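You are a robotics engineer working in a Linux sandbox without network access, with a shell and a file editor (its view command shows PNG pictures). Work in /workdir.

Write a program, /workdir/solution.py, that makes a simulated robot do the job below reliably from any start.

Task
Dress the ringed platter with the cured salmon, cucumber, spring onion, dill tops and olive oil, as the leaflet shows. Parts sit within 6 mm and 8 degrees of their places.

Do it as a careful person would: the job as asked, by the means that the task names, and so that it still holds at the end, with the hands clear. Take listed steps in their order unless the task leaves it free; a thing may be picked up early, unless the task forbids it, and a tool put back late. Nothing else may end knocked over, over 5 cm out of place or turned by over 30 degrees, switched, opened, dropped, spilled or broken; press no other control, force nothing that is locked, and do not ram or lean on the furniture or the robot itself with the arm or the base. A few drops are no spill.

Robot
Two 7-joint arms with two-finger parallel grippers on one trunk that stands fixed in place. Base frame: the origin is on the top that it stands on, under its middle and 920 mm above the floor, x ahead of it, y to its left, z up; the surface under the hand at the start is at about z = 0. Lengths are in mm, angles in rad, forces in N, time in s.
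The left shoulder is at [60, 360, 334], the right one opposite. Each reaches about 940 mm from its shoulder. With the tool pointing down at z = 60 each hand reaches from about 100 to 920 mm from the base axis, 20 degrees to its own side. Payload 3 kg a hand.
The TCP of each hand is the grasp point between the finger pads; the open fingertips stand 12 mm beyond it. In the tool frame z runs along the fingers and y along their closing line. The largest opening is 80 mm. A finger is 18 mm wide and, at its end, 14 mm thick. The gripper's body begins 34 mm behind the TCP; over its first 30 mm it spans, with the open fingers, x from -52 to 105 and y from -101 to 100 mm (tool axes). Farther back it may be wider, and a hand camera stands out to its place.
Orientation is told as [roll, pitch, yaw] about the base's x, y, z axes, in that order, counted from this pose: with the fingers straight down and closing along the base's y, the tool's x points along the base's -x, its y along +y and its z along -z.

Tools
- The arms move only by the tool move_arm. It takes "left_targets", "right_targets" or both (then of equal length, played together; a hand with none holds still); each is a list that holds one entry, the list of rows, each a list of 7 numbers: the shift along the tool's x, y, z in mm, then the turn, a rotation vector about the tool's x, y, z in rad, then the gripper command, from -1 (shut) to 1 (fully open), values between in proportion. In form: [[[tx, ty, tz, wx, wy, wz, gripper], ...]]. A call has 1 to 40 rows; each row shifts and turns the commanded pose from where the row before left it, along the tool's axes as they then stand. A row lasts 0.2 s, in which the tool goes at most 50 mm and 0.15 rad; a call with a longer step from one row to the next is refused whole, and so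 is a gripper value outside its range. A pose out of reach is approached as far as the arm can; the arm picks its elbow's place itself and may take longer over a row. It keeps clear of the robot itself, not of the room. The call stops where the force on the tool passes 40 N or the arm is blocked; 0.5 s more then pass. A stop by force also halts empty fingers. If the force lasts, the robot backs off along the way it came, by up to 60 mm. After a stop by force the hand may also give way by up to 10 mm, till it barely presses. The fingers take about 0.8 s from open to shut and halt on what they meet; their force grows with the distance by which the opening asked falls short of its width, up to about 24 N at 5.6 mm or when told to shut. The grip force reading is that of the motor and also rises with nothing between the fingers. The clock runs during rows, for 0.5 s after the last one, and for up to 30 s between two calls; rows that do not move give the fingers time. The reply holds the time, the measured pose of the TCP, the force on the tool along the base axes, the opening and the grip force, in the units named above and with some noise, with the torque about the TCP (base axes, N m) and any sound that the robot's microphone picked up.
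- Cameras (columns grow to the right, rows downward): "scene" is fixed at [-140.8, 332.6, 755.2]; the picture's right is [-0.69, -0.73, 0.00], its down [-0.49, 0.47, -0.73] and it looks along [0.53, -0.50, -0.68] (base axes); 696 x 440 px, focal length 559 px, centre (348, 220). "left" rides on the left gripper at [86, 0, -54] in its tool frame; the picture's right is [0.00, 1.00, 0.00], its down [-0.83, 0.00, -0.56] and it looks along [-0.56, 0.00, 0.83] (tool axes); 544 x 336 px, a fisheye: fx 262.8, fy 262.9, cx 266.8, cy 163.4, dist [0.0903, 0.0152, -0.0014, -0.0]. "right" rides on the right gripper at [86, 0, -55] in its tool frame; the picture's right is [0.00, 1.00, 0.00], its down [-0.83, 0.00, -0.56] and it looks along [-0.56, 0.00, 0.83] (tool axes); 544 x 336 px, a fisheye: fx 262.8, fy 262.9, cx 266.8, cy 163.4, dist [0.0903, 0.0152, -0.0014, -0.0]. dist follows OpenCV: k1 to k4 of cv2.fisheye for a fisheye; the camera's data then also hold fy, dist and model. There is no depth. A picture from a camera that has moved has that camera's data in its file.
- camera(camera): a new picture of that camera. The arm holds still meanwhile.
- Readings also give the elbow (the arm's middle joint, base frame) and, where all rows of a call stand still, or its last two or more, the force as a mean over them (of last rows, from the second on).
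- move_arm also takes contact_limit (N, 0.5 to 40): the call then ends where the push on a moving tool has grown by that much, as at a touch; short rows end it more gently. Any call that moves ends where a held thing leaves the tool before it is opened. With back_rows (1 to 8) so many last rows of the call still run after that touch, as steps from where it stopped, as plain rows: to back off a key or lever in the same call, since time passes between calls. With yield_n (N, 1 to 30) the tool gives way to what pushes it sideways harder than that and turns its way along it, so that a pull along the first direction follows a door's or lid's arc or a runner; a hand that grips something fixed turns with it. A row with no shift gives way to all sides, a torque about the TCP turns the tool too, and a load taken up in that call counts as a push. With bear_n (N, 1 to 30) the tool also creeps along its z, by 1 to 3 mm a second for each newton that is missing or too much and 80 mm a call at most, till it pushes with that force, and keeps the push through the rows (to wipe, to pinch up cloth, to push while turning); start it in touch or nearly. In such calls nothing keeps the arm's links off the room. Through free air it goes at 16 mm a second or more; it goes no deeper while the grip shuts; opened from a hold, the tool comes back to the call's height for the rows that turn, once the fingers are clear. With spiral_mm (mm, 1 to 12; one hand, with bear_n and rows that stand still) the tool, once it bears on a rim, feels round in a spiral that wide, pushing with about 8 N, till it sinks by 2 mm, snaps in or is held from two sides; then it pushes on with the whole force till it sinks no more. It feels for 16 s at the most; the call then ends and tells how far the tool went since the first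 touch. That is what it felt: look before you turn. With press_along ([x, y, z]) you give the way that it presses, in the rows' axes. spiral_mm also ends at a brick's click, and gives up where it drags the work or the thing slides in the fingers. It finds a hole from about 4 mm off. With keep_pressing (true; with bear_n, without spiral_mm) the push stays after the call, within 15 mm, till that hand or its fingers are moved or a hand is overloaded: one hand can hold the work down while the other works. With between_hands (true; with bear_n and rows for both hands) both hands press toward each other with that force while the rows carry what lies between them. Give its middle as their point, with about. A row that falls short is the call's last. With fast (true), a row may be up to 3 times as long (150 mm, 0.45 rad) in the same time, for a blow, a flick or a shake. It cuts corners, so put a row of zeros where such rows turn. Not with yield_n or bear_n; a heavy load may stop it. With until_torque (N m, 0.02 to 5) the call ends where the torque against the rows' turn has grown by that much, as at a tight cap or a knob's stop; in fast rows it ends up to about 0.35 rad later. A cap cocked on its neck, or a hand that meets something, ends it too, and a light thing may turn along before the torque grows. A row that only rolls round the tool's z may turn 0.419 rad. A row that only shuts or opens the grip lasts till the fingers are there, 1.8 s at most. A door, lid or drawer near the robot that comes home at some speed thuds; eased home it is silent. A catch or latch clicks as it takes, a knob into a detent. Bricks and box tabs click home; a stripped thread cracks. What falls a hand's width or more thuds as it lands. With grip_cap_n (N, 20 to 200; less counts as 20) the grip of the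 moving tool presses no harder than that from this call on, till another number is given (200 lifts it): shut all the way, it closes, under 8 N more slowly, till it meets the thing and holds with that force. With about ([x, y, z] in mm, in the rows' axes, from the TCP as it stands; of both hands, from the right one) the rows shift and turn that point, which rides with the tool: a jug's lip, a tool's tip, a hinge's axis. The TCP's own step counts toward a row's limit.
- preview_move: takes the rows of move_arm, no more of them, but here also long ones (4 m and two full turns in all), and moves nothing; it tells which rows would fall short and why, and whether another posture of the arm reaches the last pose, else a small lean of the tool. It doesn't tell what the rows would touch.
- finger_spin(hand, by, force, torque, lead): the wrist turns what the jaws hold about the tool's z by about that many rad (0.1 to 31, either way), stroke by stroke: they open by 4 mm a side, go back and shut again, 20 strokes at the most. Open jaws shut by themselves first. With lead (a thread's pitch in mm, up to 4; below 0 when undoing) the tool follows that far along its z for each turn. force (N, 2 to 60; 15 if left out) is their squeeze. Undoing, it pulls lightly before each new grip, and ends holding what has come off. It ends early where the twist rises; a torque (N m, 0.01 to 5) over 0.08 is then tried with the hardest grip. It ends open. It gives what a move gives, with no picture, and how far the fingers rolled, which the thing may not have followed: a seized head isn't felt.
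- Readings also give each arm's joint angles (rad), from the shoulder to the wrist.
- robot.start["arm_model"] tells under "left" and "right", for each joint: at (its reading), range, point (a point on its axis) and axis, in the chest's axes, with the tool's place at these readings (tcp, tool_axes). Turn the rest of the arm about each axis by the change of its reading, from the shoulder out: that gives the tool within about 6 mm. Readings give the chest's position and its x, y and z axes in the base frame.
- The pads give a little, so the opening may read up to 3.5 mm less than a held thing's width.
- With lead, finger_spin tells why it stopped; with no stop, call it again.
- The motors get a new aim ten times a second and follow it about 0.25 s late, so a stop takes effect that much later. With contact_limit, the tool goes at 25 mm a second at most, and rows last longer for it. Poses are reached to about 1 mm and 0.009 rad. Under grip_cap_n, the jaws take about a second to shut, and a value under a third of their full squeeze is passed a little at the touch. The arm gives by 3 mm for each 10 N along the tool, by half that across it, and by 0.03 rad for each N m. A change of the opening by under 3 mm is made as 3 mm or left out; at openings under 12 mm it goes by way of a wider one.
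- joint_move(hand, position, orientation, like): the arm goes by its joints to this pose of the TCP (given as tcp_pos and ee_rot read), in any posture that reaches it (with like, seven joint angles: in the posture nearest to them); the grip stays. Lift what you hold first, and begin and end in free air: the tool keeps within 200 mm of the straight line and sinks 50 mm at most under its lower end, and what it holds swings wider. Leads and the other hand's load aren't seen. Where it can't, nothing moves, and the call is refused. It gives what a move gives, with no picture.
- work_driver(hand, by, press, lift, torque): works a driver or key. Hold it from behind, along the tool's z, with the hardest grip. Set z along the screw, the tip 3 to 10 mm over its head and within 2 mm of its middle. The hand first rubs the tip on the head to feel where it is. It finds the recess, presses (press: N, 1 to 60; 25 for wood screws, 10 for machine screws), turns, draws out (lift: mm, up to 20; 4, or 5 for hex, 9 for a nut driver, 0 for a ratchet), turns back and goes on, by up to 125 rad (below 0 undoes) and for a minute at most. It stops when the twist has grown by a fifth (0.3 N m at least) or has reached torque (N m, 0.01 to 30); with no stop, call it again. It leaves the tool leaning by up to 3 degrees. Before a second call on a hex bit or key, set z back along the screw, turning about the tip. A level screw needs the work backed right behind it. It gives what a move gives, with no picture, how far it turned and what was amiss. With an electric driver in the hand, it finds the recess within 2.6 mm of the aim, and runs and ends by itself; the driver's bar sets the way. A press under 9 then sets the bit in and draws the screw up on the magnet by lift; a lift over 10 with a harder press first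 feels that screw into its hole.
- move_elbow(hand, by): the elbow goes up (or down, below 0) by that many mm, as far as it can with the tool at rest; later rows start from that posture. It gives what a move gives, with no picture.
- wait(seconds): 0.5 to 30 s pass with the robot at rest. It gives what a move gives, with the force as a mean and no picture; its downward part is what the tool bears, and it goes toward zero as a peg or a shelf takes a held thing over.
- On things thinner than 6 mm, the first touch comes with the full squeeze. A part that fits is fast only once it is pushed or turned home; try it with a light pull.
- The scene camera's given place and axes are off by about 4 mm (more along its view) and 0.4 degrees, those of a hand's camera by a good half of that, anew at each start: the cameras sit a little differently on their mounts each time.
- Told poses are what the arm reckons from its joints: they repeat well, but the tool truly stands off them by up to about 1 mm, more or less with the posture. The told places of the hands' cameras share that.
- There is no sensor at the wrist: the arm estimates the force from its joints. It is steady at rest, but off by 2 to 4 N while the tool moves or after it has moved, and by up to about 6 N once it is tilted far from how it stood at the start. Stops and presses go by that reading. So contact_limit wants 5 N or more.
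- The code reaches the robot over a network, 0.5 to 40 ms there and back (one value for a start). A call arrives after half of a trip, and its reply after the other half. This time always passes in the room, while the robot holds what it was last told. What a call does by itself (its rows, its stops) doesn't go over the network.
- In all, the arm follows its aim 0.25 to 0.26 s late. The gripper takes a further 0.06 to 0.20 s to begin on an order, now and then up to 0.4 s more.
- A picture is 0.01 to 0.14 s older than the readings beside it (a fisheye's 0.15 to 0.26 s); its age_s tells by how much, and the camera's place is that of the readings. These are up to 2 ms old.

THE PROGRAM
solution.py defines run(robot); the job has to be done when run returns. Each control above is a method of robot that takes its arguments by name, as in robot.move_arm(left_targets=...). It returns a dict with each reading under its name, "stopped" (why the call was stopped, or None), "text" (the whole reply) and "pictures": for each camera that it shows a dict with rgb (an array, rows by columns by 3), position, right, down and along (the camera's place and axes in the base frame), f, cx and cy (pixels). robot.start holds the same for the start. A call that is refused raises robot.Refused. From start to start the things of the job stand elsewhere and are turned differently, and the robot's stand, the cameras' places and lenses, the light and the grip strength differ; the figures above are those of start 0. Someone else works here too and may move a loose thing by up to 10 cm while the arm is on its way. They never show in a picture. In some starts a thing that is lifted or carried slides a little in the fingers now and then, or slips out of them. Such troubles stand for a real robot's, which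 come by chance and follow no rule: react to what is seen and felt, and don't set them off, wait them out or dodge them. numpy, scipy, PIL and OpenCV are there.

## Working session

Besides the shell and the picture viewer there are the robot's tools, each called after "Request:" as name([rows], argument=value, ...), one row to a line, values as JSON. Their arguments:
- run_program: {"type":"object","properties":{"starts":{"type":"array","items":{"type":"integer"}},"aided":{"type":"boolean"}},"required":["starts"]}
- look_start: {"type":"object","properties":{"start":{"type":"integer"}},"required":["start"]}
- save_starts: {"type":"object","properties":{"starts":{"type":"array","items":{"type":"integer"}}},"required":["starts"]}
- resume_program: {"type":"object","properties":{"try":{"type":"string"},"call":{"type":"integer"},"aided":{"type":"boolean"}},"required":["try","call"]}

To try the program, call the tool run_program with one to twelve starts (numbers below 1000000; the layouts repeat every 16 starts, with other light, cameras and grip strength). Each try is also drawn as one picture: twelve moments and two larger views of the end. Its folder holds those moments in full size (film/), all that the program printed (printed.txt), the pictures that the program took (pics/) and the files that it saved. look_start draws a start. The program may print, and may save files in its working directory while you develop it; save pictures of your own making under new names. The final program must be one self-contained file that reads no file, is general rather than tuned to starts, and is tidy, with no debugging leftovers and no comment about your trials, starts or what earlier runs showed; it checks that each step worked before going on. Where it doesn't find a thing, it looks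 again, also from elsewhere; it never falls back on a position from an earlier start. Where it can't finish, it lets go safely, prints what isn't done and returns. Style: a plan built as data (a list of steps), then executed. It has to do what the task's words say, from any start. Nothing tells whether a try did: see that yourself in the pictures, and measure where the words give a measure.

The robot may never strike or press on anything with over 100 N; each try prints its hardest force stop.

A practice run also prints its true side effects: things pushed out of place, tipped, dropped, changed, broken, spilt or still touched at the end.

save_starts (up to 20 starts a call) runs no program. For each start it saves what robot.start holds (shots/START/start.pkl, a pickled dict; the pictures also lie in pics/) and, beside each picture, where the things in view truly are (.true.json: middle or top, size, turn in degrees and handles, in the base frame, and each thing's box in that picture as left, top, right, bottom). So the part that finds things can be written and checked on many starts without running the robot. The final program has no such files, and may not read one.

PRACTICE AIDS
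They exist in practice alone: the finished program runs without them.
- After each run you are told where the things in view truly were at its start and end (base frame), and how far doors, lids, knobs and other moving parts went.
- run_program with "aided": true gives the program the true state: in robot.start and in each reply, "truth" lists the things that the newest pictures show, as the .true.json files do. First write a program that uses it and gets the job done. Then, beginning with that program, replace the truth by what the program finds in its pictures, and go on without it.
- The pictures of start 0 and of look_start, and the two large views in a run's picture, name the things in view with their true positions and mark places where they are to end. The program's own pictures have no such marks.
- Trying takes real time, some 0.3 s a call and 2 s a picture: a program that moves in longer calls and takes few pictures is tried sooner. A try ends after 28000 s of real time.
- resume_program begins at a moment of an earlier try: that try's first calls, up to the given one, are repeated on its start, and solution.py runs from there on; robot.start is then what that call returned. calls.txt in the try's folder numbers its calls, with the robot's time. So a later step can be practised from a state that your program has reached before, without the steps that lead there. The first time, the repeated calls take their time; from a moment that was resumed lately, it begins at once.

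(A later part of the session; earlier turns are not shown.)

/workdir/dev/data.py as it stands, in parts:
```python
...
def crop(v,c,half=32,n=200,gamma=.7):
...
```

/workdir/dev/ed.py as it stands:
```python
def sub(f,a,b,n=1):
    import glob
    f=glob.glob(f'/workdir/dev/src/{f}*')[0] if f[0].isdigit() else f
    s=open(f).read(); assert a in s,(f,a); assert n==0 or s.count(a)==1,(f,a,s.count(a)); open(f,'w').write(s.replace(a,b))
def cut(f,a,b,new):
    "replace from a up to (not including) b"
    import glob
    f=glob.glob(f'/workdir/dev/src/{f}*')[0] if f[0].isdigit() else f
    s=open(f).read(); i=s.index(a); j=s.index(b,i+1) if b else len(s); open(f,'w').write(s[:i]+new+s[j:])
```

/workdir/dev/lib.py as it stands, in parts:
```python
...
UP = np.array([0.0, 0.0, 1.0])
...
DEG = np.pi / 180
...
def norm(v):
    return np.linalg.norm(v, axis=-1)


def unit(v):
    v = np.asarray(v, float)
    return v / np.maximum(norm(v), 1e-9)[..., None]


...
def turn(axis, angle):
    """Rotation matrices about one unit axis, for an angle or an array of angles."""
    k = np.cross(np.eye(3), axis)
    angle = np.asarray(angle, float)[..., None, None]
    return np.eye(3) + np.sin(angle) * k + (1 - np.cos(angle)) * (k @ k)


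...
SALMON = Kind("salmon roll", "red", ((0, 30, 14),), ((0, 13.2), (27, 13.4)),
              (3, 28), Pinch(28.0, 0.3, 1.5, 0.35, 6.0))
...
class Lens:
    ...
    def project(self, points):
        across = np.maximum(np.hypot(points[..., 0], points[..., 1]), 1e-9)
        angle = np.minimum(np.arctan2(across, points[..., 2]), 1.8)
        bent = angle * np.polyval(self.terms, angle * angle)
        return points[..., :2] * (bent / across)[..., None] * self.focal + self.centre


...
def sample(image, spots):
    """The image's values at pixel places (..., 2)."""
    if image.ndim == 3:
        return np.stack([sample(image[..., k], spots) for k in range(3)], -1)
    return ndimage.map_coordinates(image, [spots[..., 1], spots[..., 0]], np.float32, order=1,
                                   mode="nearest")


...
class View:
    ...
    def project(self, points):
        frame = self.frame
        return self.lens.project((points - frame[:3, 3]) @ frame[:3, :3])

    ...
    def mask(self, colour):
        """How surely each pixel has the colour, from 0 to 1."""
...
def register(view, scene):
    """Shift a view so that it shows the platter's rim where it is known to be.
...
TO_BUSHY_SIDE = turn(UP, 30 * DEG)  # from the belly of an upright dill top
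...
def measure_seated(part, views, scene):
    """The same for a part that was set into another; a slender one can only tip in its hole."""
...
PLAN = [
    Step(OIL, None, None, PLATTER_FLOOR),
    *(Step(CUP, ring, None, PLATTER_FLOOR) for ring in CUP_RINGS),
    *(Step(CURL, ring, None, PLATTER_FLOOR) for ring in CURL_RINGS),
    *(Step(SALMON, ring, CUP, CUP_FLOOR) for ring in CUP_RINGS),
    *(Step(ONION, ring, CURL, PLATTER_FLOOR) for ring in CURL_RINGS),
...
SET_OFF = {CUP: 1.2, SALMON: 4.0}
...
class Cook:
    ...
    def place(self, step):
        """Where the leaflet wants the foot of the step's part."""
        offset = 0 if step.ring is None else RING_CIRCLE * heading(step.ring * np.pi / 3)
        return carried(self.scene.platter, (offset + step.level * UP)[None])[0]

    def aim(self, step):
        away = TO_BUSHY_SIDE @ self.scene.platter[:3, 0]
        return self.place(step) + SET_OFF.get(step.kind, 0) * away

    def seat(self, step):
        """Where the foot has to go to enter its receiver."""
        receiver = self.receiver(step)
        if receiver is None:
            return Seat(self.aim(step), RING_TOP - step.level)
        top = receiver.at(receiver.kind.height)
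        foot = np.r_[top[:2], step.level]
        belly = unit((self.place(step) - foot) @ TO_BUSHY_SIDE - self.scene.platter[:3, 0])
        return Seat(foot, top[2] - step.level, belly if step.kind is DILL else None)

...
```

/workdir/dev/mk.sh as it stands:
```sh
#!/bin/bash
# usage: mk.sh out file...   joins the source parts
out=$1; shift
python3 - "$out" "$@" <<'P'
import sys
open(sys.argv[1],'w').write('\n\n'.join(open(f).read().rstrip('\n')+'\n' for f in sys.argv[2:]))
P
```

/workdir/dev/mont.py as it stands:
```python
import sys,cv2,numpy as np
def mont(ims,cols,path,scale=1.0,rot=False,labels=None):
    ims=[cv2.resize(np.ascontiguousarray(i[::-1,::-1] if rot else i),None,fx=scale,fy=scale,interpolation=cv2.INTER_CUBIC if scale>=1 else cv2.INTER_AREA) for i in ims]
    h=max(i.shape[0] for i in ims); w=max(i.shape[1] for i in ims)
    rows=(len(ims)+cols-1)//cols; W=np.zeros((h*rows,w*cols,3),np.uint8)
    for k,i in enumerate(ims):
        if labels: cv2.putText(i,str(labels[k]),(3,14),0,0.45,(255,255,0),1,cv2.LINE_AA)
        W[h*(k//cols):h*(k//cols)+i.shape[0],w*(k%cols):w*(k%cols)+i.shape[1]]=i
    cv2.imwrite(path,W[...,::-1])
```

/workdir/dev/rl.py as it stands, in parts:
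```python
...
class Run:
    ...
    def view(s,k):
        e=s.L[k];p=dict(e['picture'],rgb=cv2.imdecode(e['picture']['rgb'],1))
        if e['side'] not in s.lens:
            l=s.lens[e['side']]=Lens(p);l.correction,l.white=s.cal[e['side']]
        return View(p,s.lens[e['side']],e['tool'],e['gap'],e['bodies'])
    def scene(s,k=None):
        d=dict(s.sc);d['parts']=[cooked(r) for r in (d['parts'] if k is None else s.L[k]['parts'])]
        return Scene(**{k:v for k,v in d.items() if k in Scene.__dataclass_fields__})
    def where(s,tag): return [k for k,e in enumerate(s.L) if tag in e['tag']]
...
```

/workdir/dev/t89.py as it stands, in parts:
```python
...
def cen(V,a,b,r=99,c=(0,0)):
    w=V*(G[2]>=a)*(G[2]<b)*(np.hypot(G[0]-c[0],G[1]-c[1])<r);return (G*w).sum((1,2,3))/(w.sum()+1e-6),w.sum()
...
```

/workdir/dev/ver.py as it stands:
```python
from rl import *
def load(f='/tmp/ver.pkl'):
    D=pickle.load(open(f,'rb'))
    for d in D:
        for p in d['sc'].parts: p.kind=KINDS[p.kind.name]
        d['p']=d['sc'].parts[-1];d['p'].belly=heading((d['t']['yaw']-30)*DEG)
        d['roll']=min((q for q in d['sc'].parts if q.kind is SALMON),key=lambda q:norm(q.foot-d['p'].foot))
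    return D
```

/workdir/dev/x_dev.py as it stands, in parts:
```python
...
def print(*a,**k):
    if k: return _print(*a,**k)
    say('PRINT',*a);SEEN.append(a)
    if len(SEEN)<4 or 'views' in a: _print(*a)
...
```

View /workdir/runs/066_start233/film.png

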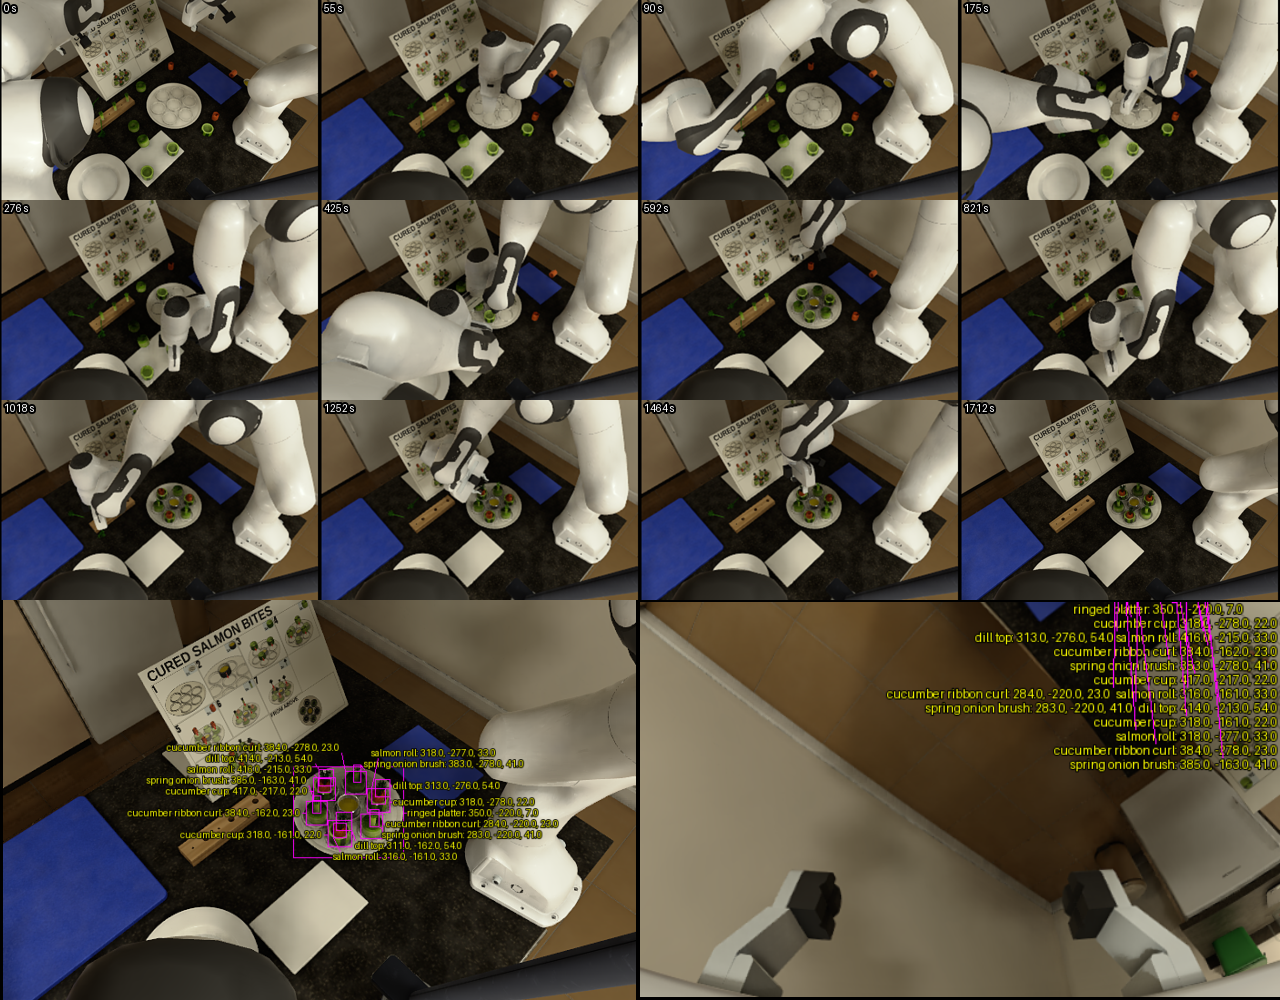

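```bash
cd /workdir/dev; grep -A22 "== the dill top on ring 1" ../runs/066_start233/dev.txt | grep -v squeeze | cut -c1-150; grep -A40 "== the dill top on ring 1" ../runs/066_start233/dev.txt | grep -E "after|plan"; ls -t t7*.py | head -12; for f in t73.py t74.py t75.py t76.py; do echo "## $f"; cat $f | cut -c1-220; done; ls -la /tmp/*.pkl
```

```text
  1054 v166 == the dill top on ring 1
  1067 v169  fit measure_seated moved [-1.  -0.5 -0. ] 0 deg a0.49 roll [ 420.7 -217.    32.7] t0  [-0.   0.   0.2] [-0.  -0.7 -0.4]
  1077 v172 inspect  top [464.2  68.   21.4] t111  n 16
  1077 v172 plan right StopoverFalse cost 6.5 lean 8 axis -103 h 57 off 4 w 34.8
  1084 v173  fit grip moved [-0.   0.1 -0. ] 0 deg a0.96  top [464.1  68.1  21.4] t111 
  1091 v173 move short [0.1 0.6 1. ] F 0.1
  1126 v173 move short [-0.4  0.8 -0.6] F 2.1
  1077 v172 plan right StopoverFalse cost 6.5 lean 8 axis -103 h 57 off 4 w 34.8
  1158 v176 plan right Seat cost 3.2 lean 36 axis -42 h 58 off 4 w 32.8
t77.py
t79.py
t78.py
t71.py
t76.py
t75.py
t74.py
t73.py
t72.py
t70.py
t7.py
## t73.py
from ver import *
D=load('/tmp/ver2.pkl')
COLOURS['leaf']=lambda r,g,b: ramp(r,24,12)*ramp(g/(r+1),.85,1.1)
COLOURS['l2']=lambda r,g,b: ramp(r+b,40,24)*ramp(g/(r+1),.85,1.1)
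COLOURS['l3']=lambda r,g,b: COLOURS['green'](r,g,b)*ramp(r,26,16)
R=[]
for d in D:
    p=d['p'];sc=d['sc'];vs=d['vs']
    f,a=fit(p,vs,sc,TIPPED,[p]);S=f.at(34)
    roll,ra=fit(d['roll'],vs,sc,LEVEL,[d['roll'],p]);o=np.r_[S[:2],CUP_FLOOR]
    sides=unit(np.cross(UP,[v.eye-o for v in vs]));steps=np.arange(-22,22.1,.5);hs=np.arange(30,76)
    M={m:np.array([sample(v.mask(m),v.project(o+hs[:,None,None]*UP+steps[:,None]*s)) for v,s in zip(vs,sides)]) for m in('green','leaf','l2','l3')}
    R.append(dict(T=d['t']['tilt'],yaw=d['t']['yaw'],S=S,a=a,roll=roll.foot,ra=ra,sides=sides,M=M,c=np.array(d['t']['centre']),cs=np.array(d['ts']['centre']),foot=p.foot,name=d['name'],k=d['k']))
    for v in vs: v.masks.clear()
pickle.dump(R,open('/tmp/r73.pkl','wb'))
ims=[np.vstack([np.hstack([m[::-1].repeat(2,0) for m in r['M'][k]]) for k in r['M']]) for r in R[::5][:12]]
cv2.imwrite('../v/a.png',255*np.vstack([np.hstack(ims[:6]),np.hstack(ims[6:])]))
## t74.py
from ver import *
COLOURS['l3']=lambda r,g,b: COLOURS['green'](r,g,b)*ramp(r,26,16)
R=[]
for fn in ('/tmp/ver2.pkl','/tmp/ver.pkl'):
  for d in load(fn):
    p=d['p'];sc=d['sc'];vs=d['vs'][:3]
    f,a=fit(p,vs,sc,TIPPED,[p]);S=f.at(34)
    roll,ra=fit(d['roll'],vs,sc,LEVEL,[d['roll'],p])
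    g=np.stack(np.mgrid[-22:22.1,-22:22.1,30:72:1.],-1);pts=d['roll'].foot*[1,1,0]+UP*CUP_FLOOR+g
    m=np.prod([sample(v.mask('l3'),v.project(pts)) for v in vs],0)
    R.append(dict(T=d['t']['tilt'],yaw=d['t']['yaw'],S=S,a=a,roll=roll.foot,roll0=d['roll'].foot,ra=ra,w=m.sum((0,1)),mom=(m[...,None]*pts).sum((0,1)),c=np.array(d['t']['centre']),cs=np.array(d['ts']['centre']),foot=p.fo
    for v in vs: v.masks.clear()
pickle.dump(R,open('/tmp/r74.pkl','wb'))
## t75.py
from rl import *
R=pickle.load(open('/tmp/r74.pkl','rb'));A=lambda k:np.array([r[k] for r in R]);cx=lambda v:v[...,0]+1j*v[...,1]
T=A('T');e=np.exp(1j*A('yaw')*DEG);ok=A('a')>.45;print(ok.mean(),'roll err',np.std(cx(A('roll')-A('cs'))),np.mean(cx(A('roll')-A('cs'))))
def H(a,b): return A('mom')[:,a-30:b-30].sum(1)/A('w')[:,a-30:b-30].sum(1)[:,None]
for a,b in ((42,52),(44,58),(48,62),(44,72),(52,72)):
    h=H(a,b);o=[]
    for ref,nm in ((A('S'),'stem'),(H(32,40),'low'),(A('roll'),'roll')):
        d=cx(h-ref)
        for free in (1,0):
            f=lambda x:(np.abs(d-free*e*(x[0]+1j*x[1]))*x[2]+x[3]-T)[ok]
            s=least_squares(f,[0,0,2,0]);o.append(f'{nm} {s.x} {np.std(s.fun):.2f}')
    print(a,b,' | '.join(o))
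## t76.py
exec(open('t75.py').read().split('for a,b in')[0])
side=cx(A('foot')-A('roll0'));side/=abs(side);dy=np.angle(e/side)/DEG
h=cx(H(44,66)-A('roll'))/side;s=cx(A('S')-A('roll'))/side;m=abs(cx(A('S')-A('foot')))/34/DEG
for t in range(1,10):
    print('T',t,' '.join(f"{abs(h[k]-2.3):.1f}@{np.angle(h[k]-2.3)/DEG:.0f}/m{m[k]:.0f}" for k in sorted(np.flatnonzero((T==t)&(abs(dy)<60)),key=lambda k:abs(h[k]-2.3))))
print(np.sort(dy[62:]).round())
-rw-r--r-- 1 agent agent    192990 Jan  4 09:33 /tmp/H.pkl
-rw-r--r-- 1 agent agent 145796103 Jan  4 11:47 /tmp/R.pkl
-rw-r--r-- 1 agent agent  40531956 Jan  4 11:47 /tmp/R2.pkl
-rw-r--r-- 1 agent agent 143025311 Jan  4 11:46 /tmp/V.pkl
-rw-r--r-- 1 agent agent 244547389 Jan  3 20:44 /tmp/held.pkl
-rw-r--r-- 1 agent agent     16848 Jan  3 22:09 /tmp/heldidx.pkl
-rw-r--r-- 1 agent agent 211051469 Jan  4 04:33 /tmp/ins.pkl
-rw-r--r-- 1 agent agent   1339940 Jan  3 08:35 /tmp/log.pkl
-rw-r--r-- 1 agent agent 374108559 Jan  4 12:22 /tmp/lost.pkl
-rw-r--r-- 1 agent agent 424843968 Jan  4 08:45 /tmp/p060.pkl
-rw-r--r-- 1 agent agent 651815988 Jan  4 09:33 /tmp/p061.pkl
-rw-r--r-- 1 agent agent 414709204 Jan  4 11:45 /tmp/q062.pkl
-rw-r--r-- 1 agent agent 556782605 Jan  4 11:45 /tmp/q063.pkl
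-rw-r--r-- 1 agent agent 218863567 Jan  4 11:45 /tmp/q064.pkl
-rw-r--r-- 1 agent agent  12225387 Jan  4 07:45 /tmp/r73.pkl
-rw-r--r-- 1 agent agent    163788 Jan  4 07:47 /tmp/r74.pkl
-rw-r--r-- 1 agent agent   1764809 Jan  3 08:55 /tmp/scene16.pkl
-rw-r--r-- 1 agent agent   1764501 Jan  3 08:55 /tmp/scene18.pkl
-rw-r--r-- 1 agent agent   1764809 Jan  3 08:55 /tmp/scene19.pkl
-rw-r--r-- 1 agent agent   1764809 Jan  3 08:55 /tmp/scene22.pkl
-rw-r--r-- 1 agent agent   1764793 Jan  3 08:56 /tmp/scene23.pkl
-rw-r--r-- 1 agent agent   1764809 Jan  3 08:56 /tmp/scene24.pkl
-rw-r--r-- 1 agent agent   1764501 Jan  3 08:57 /tmp/scene25.pkl
-rw-r--r-- 1 agent agent   1764656 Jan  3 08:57 /tmp/scene27.pkl
-rw-r--r-- 1 agent agent   1764809 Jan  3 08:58 /tmp/scene28.pkl
-rw-r--r-- 1 agent agent   1764809 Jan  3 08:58 /tmp/scene30.pkl
-rw-r--r-- 1 agent agent 290014309 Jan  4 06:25 /tmp/ver.pkl
-rw-r--r-- 1 agent agent 259373205 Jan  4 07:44 /tmp/ver2.pkl
```

```bash
cd /workdir/dev; grep -A70 "== the dill top on ring 1" ../runs/066_start233/dev.txt | sed -n '/release/,/==/p' | cut -c1-130; grep -l "q06" *.py; for f in $(grep -l "q06\|/tmp/R2\?.pkl" *.py | xargs ls -t | head -2); do echo "## $f"; cat $f | cut -c1-240; done; cat > t88.py <<'E'
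from rl import *
r=Run('066_start233');K=r.where('views_of_planted')[:9];ims=[]
for k in K:
    sc=r.scene(k);v=r.view(k);register(v,sc);ims.append(crop(v,sc.platter[:3,3]+[68,0,55],45,300)[0])
mont(ims,3,'../v/a.png')
E
python3 t88.py
```

```text
  1133 v173 release right side -90 gap 25.4 stem y -0.0 belly -178 spin []
  1158 v176 inspect  top [250.8  22.3  16.4] t78  n 16
  1158 v176 plan right Seat cost 3.2 lean 36 axis -42 h 58 off 4 w 32.8
  1163 v177  fit grip moved [-0.2 -0.7 -0. ] 0 deg a0.95  top [250.6  21.6  16.4] t78 
  1170 v177 squeeze ask 31.8 gap 31.4 F 0.0
  1171 v177 squeeze ask 31.2 gap 31.4 F 0.0
  1173 v177 squeeze ask 30.7 gap 30.4 F 0.1
  1175 v177 squeeze ask 30.1 gap 30.4 F 0.0
  1177 v177 squeeze ask 29.6 gap 29.4 F 0.1
  1179 v177 squeeze ask 29.0 gap 29.4 F 0.1
  1181 v177 squeeze ask 28.4 gap 28.4 F 0.1
  1183 v177 squeeze ask 27.9 gap 28.4 F 0.0
  1185 v177 squeeze ask 27.3 gap 27.4 F 0.1
  1186 v177 squeeze ask 26.8 gap 26.4 F 0.2
  1188 v177 squeeze ask 26.2 gap 26.4 F 0.0
  1190 v177 squeeze ask 25.6 gap 26.1 F 1.5
  1192 v177 squeeze ask 25.2 gap 25.7 F 2.1
  1194 v177   STOP move_arm row 1 (right hand): the held thing left the tool; the commanded 
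  1194 v177 squeeze ask 24.8 gap 22.4 F 17.3
  1197 v177 squeeze ask 25.6 gap 25.4 F 0.0
  1199 v177 squeeze ask 25.1 gap 25.4 F 0.1
  1200 v177 squeeze ask 24.5 gap 24.8 F 0.3
  1202 v177 squeeze ask 24.0 gap 24.4 F 1.3
  1204 v177 squeeze ask 23.6 gap 24.1 F 2.1
  1219 v179  fit measure_load moved [ 5.8 -0.5  3.9] 15 deg a0.47  top [ 506.1 -220.4  190.8] t15  [-0.3 -0.3  0.7] [-0.1 -0.  -0.
  1219 v179  fit measure_load moved [ 5.4  4.2 -0.4] 21 deg a0.32  top [ 491.5 -203.9  201.1] t65  [-0.3 -0.3  0.7] [-0.1 -0.  -0.
  1219 v179  fit measure_load moved [10.2  5.7 -0.6] 25 deg a0.45  top [ 498.6 -204.4  195.5] t47  [-0.3 -0.3  0.7] [-0.1 -0.  -0.
  1219 v179  fit measure_load moved [-2.2 -2.4  0. ] 2 deg a0.00  top [ 489.5 -215.1  191.7] t30  [-0.3 -0.3  0.7] [-0.1 -0.  -0.4
  1219 v179  fit measure_load moved [10.2 -5.2  2.2] 27 deg a0.47  top [ 505.9 -221.3  190.7] t18  [-0.3 -0.3  0.7] [-0.1 -0.  -0.
  1219 v179  fit measure_load moved [ 5.1 -8.3  2.2] 19 deg a0.48  top [ 505.4 -228.2  189.1] t19  [-0.3 -0.3  0.7] [-0.1 -0.  -0.
  1219 v179  fit measure_load moved [ 0.6 -5.   1.3] 9 deg a0.49  top [ 505.6 -228.8  188.2] t23  [-0.3 -0.3  0.7] [-0.1 -0.  -0.4
  1219 v179  fit measure_load moved [-3.7  1.1 -0. ] 11 deg a0.49  top [ 505.8 -226.6  188.3] t23  [-0.3 -0.3  0.7] [-0.1 -0.  -0.
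  1219 v179  fit measure_load moved [-6.5 21.2  0.3] 52 deg a0.91  top [ 507.1 -209.9  191.6] t28  [-0.3 -0.3  0.7] [-0.1 -0.  -0.
  1219 v179  fit measure_load moved [-10.2  23.9  -3.3] 63 deg a0.83  top [ 506.7 -210.1  192.3] t28  [-0.3 -0.3  0.7] [-0.1 -0.  
  1239 v183 move short [-1.   0.  -0.3] F 1.6
  1242 v183 move short [-1.  -0.1  0.1] F 2.1
  1242 v183 release right side -12 gap 24.1 stem y -1.6 belly -145 spin []
  1260 v183 move short [-0.3  0.9 -0.6] F 0.1
  1274 v186  fit measure_seated moved [-0.2 -0.9  0. ] 0 deg a0.65 roll [ 420.5 -217.9   32.7] t0  [ 0.2 -0.2  0.5] [-0.1 -0.  -0.
  1274 v186 after m9.1 dir -78 spin []
  1274 v186 plan left NoneType cost 0.1 lean 7 axis -6 h 58 off 0 w 32.8
  1291 v187 move short [ 0.5 -0.1  0.8] F 0.0
  1292 v187 squeeze ask 31.8 gap 32.0 F 0.1
  1294 v187 squeeze ask 31.2 gap 31.0 F 0.1
  1296 v187 squeeze ask 30.7 gap 31.0 F 0.1
  1298 v187 squeeze ask 30.1 gap 30.0 F 0.0
  1299 v187 squeeze ask 29.6 gap 30.0 F 0.2
  1301 v187 squeeze ask 29.0 gap 29.0 F 0.4
## t92.py
from rl import *
import os
z,x=np.mgrid[18:50:1.,-14:14.1:.25]
if not os.path.exists('/tmp/R2.pkl'):
  out=[]
  for run in ('063','062','064'):
    for d in pickle.load(open(f'/tmp/q{run}.pkl','rb')):
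        o=d['roll'].foot;S=[unit(np.cross(o-v.eye,UP)) for v in d['vs']]
        out.append(dict(run=run,name=d['name'],td=d['td'],tr=d['tr'],eyes=[v.eye-o for v in d['vs']],ims=[sample(v.rgb,v.project(o+x[...,None]*s+z[...,None]*UP))*100/v.lens.white for v,s in zip(d['vs'],S)]))
  pickle.dump(out,open('/tmp/R2.pkl','wb'))
R=pickle.load(open('/tmp/R2.pkl','rb'))
from t89 import D,cen
from scipy.optimize import minimize
for r,d in zip(R,D): r['head'],r['n']=cen(d['V'],44,66,22)
def bands(im,w=(1,0,1),pw=.5,half=7,sg=2,eps=.3):
    level=(im@w+1)**pw/pw/30**pw
    rise=ndimage.gaussian_filter1d(level,sg,order=1,mode='nearest')
    b=np.sqrt(np.maximum(-np.roll(rise,half,1),0)*np.maximum(np.roll(rise,-half,1),0));b[:,:half]=b[:,-half:]=0
    return b/(b.max(1,keepdims=True)+eps*.05)
def line(r,lo=24,hi=39,**k):
    B=[bands(im,**k) for im in r['ims']];zs=np.arange(lo,hi+1.)
    def score(P):
        p=np.concatenate([P[:,None,:2]+P[:,None,2:]*DEG*(zs[:,None]-31),np.broadcast_to(zs[:,None],(len(P),len(zs),1))],-1);s=0
        for e,b in zip(r['eyes'],B):
            n=unit(e*[1,1,0]);q=e+(p-e)*((e@n)/((e-p)@n))[...,None]
            s=s+ndimage.map_coordinates(b,[q[...,2]-18,(q@np.cross(-n,UP)+14)*4],order=1).mean(-1)
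        return s
    h=r['head'][:2];P=np.mgrid[-6:6.1:.5,-6:6.1:.5].reshape(2,-1).T;P=np.c_[P,np.tile(h,(len(P),1))];p=P[score(P).argmax()]
    for st in (1,.4,.15):
        P=p+st*np.mgrid[-1:2,-1:2,-3:4,-3:4].reshape(4,-1).T*[.4,.4,2.5,2.5];s=score(P);p=P[s.argmax()]
    return p,s.max()
if __name__=='__main__':
  E=[r for r in R if r['td'] and r['n']>300];T=np.array([d['td']['tilt'] for d in E])
  for k in (dict(),dict(lo=22),dict(lo=26),dict(hi=36),dict(hi=42),dict(pw=1),dict(pw=.1),dict(w=(1,0,.3)),dict(half=6),dict(half=8),dict(sg=3),dict(eps=3)):
    P=np.array([line(r,**k)[0] for r in E]);e=norm(P[:,2:]);bad,good=e[T>=8],e[T<=5]
    print(k,'mean %.1f rms %.2f'%(np.mean(e-T),np.std(e-T)),'bad',np.percentile(bad,[1,3,5,10,25]),'good',np.percentile(good,[50,75,90,95,99]))
## t91.py
from rl import *
import sys
z,x=np.mgrid[48:14:-.25,-12:12:.25]
out=[]
for run in ('063','062','064'):
    for d in pickle.load(open(f'/tmp/q{run}.pkl','rb')):
        o=d['roll'].foot;S=[unit(np.cross(o-v.eye,UP)) for v in d['vs']]
        out.append(dict(run=run,name=d['name'],td=d['td'],ims=[sample(v.rgb,v.project(o+x[...,None]*s+z[...,None]*UP))*100/v.lens.white for v,s in zip(d['vs'],S)]))
pickle.dump(out,open('/tmp/R.pkl','wb'))
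seen={}
for d in out: seen.setdefault(d['run']+d['name'],[]).append(d)
rows=[np.hstack(v[min(2,len(v)-1)]['ims']) for v in seen.values()]
im=np.vstack([np.hstack(rows[i:i+4]) for i in range(0,24,4)])
cv2.imwrite('/workdir/v/a.png',(np.clip(im/90,0,1)**.7*255).astype(np.uint8)[...,::-1])
```

```bash
cd /workdir/dev; cat t89.py | cut -c1-250; cat > t93.py <<'E'
from rl import *
for s in (233,239,242):
  r=Run(f'066_start{s}');K=r.where('views_of_planted')
  for k in K[::3]:
    sc=r.scene(k);vs=[r.view(k+i) for i in range(3)]
    for v in vs: register(v,sc)
    st=PLAN[r.L[k]['step']];roll=[p for p in sc.parts if p.step and p.step[:2]==(SALMON,st.ring)][0];measure_seated(roll,vs,sc)
    offsets = np.mgrid[-22:23, -22:23, 44:66].reshape(3, -1).T
    leaves = np.prod([sample(view.mask("leaf"), view.project(roll.foot + offsets)) for view in vs], 0)
    h = leaves @ offsets * [1, 1, 0] / (leaves.sum() + 1);print(s,st.ring,'%.1f@%.0f'%(norm(h),np.degrees(np.arctan2(h[1],h[0]))))
E
python3 t93.py
```

```text
from rl import *
G=np.mgrid[-24:25,-24:25,28:76].astype(float)
D=pickle.load(open('/tmp/V.pkl','rb'))
def cen(V,a,b,r=99,c=(0,0)):
    w=V*(G[2]>=a)*(G[2]<b)*(np.hypot(G[0]-c[0],G[1]-c[1])<r);return (G*w).sum((1,2,3))/(w.sum()+1e-6),w.sum()
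if __name__=='__main__':
  for d in D[:40]+D[150:175]:
    if not d['td']: continue
    R=turn(UP,-d['td']['yaw']*DEG);s,n=cen(d['V'],31,40,8)
    print(d['name'],'T',d['td']['tilt'],'stem',(R@s)[:2],round(n),*[(R@(cen(d['V'],a,b)[0]-s))[:2] for a,b in((42,50),(50,58),(58,66),(66,76))],'rollerr',(d['foot']-d['tr']['centre'])[:2])
233 0 4.0@155
233 0 6.6@-73
233 0 5.9@-154
233 2 4.0@-154
233 4 5.9@-155
239 0 3.9@-158
239 2 4.5@-142
239 4 4.3@-94
239 4 3.8@-110
242 0 4.4@-136
242 2 4.7@-157
242 4 4.6@-63
242 4 5.0@-162
```

```bash
cd /workdir/dev; cat > t94.py <<'E'
from t89 import *
A=[]
for d in D:
    h,n=cen(d['V'],44,66,22)
    if not d['td'] or n<300: continue
    h=turn(UP,-d['td']['yaw']*DEG)@h;A.append((norm(h[:2]),np.degrees(np.arctan2(h[1],h[0])),d['td']['tilt']))
A=np.array(A);print(len(A))
for t in range(0,10):
    B=A[A[:,2]==t];B=B[np.argsort(abs(B[:,1]))]
    if t>=6: print('T',t,' '.join('%.1f@%.0f'%(m,a) for m,a,_ in B))
    elif len(B): print('T',t,len(B),np.percentile(B[:,0],[0,10,50,90,100]),np.percentile(B[:,1],[0,10,50,90,100]))
E
python3 t94.py
```

```text
253
T 1 4 [1.7 2.  3.2 4.3 4.6] [-4.2  2.3 24.4 41.1 45.2]
T 2 23 [2.  3.6 4.6 6.1 7.5] [-19.9  -7.3  16.2  34.   49.7]
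T 3 27 [3.2 3.5 5.  6.4 6.9] [-12.3  -3.4  10.5  40.5  70.3]
T 4 21 [3.4 4.  4.9 7.1 7.2] [-32.2 -21.9  10.   50.2  95.1]
T 5 11 [4.8 4.9 5.5 6.1 6.3] [  1.1  10.9  41.9  68.5 111.8]
T 6 4.6@-35 4.2@37 5.5@43 1.9@51 6.1@58 6.7@59 5.1@78 6.8@82 5.3@107
T 7 7.6@2 7.9@-5 7.6@6 8.3@9 8.5@16 5.8@19 3.9@24 5.5@28 5.3@32 4.7@38 5.2@39 4.9@58 4.3@59 6.9@65 7.2@66 4.5@86 6.9@98 5.1@99 6.0@110 5.5@120 5.4@138 5.3@164
T 8 6.0@-3 7.0@3 5.5@-8 5.6@-9 5.9@-10 9.1@12 6.3@24 6.4@25 5.1@-27 5.2@41 5.9@41 6.5@42 5.1@-42 5.2@45 4.5@48 5.6@51 4.6@52 7.3@54 7.5@55 6.9@-55 6.7@58 7.2@59 5.5@59 7.4@-61 5.9@62 8.3@-67 6.5@67 8.1@-69 6.9@70 8.4@-74 5.8@76 5.2@78 6.6@80 3.5@81 6.0@82 2.3@86 7.0@90 5.8@91 6.6@93 7.5@93 4.6@101 6.7@101 5.8@103 6.5@103 5.8@106 4.9@-117 6.4@119 2.4@130
T 9 7.3@0 8.0@0 9.2@4 7.0@5 6.5@5 5.3@13 8.3@14 8.9@15 7.0@15 5.1@-26 6.0@26 7.4@27 8.2@28 7.4@-31 7.8@-31 7.1@-31 9.1@31 7.9@-31 7.8@-34 8.1@34 7.7@35 7.8@-36 6.9@37 7.3@37 6.3@-39 6.0@-40 6.7@40 8.3@-40 6.3@-41 7.1@41 6.8@41 7.3@42 6.5@-42 6.0@43 3.6@44 8.0@45 5.5@46 6.3@47 5.8@-51 7.5@-51 7.2@-51 5.7@52 6.3@-52 7.9@53 5.4@-55 8.8@56 7.0@60 5.7@-60 6.7@-61 5.7@61 6.7@-62 7.8@62 6.6@-63 6.3@-63 7.8@65 6.6@65 6.4@-67 6.5@70 6.5@-70 8.3@-70 4.6@74 7.7@74 5.5@78 4.0@79 6.2@81 6.8@-81 8.6@-82 6.6@-84 7.1@85 5.7@86 8.1@-86 7.7@87 8.1@-89 6.1@90 7.8@93 5.4@-94 5.2@111 5.1@122 5.3@130 6.6@138 4.8@-140 4.8@140 3.0@141 5.5@148 4.8@-149 3.2@158 4.9@163 4.9@-167
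```

```bash
cd /workdir/dev; cat > e.py <<'E'
from ed import *
sub('85','''        away = TO_BUSHY_SIDE @ self.scene.platter[:3, 0]
        return self.place(step) + SET_OFF.get(step.kind, 0) * away
''','''        return self.place(step) + SET_OFF.get(step.kind, 0) * self.scene.platter[:3, 0]
''')
sub('85','''unit((self.place(step) - foot) @ TO_BUSHY_SIDE - self.scene.platter[:3, 0])''','''unit(self.place(step) - foot - self.scene.platter[:3, 0])''')
E
python3 e.py; ./mk.sh lib.py src/*.py; ./mk.sh ../solution.py src/*.py x_dev.py; grep -n TO_BUSHY src/*.py
```

```text
src/54_detect.py:6:TO_BUSHY_SIDE = turn(UP, 30 * DEG)  # from the belly of an upright dill top
src/54_detect.py:257:    return TO_BUSHY_SIDE @ dill.belly
```

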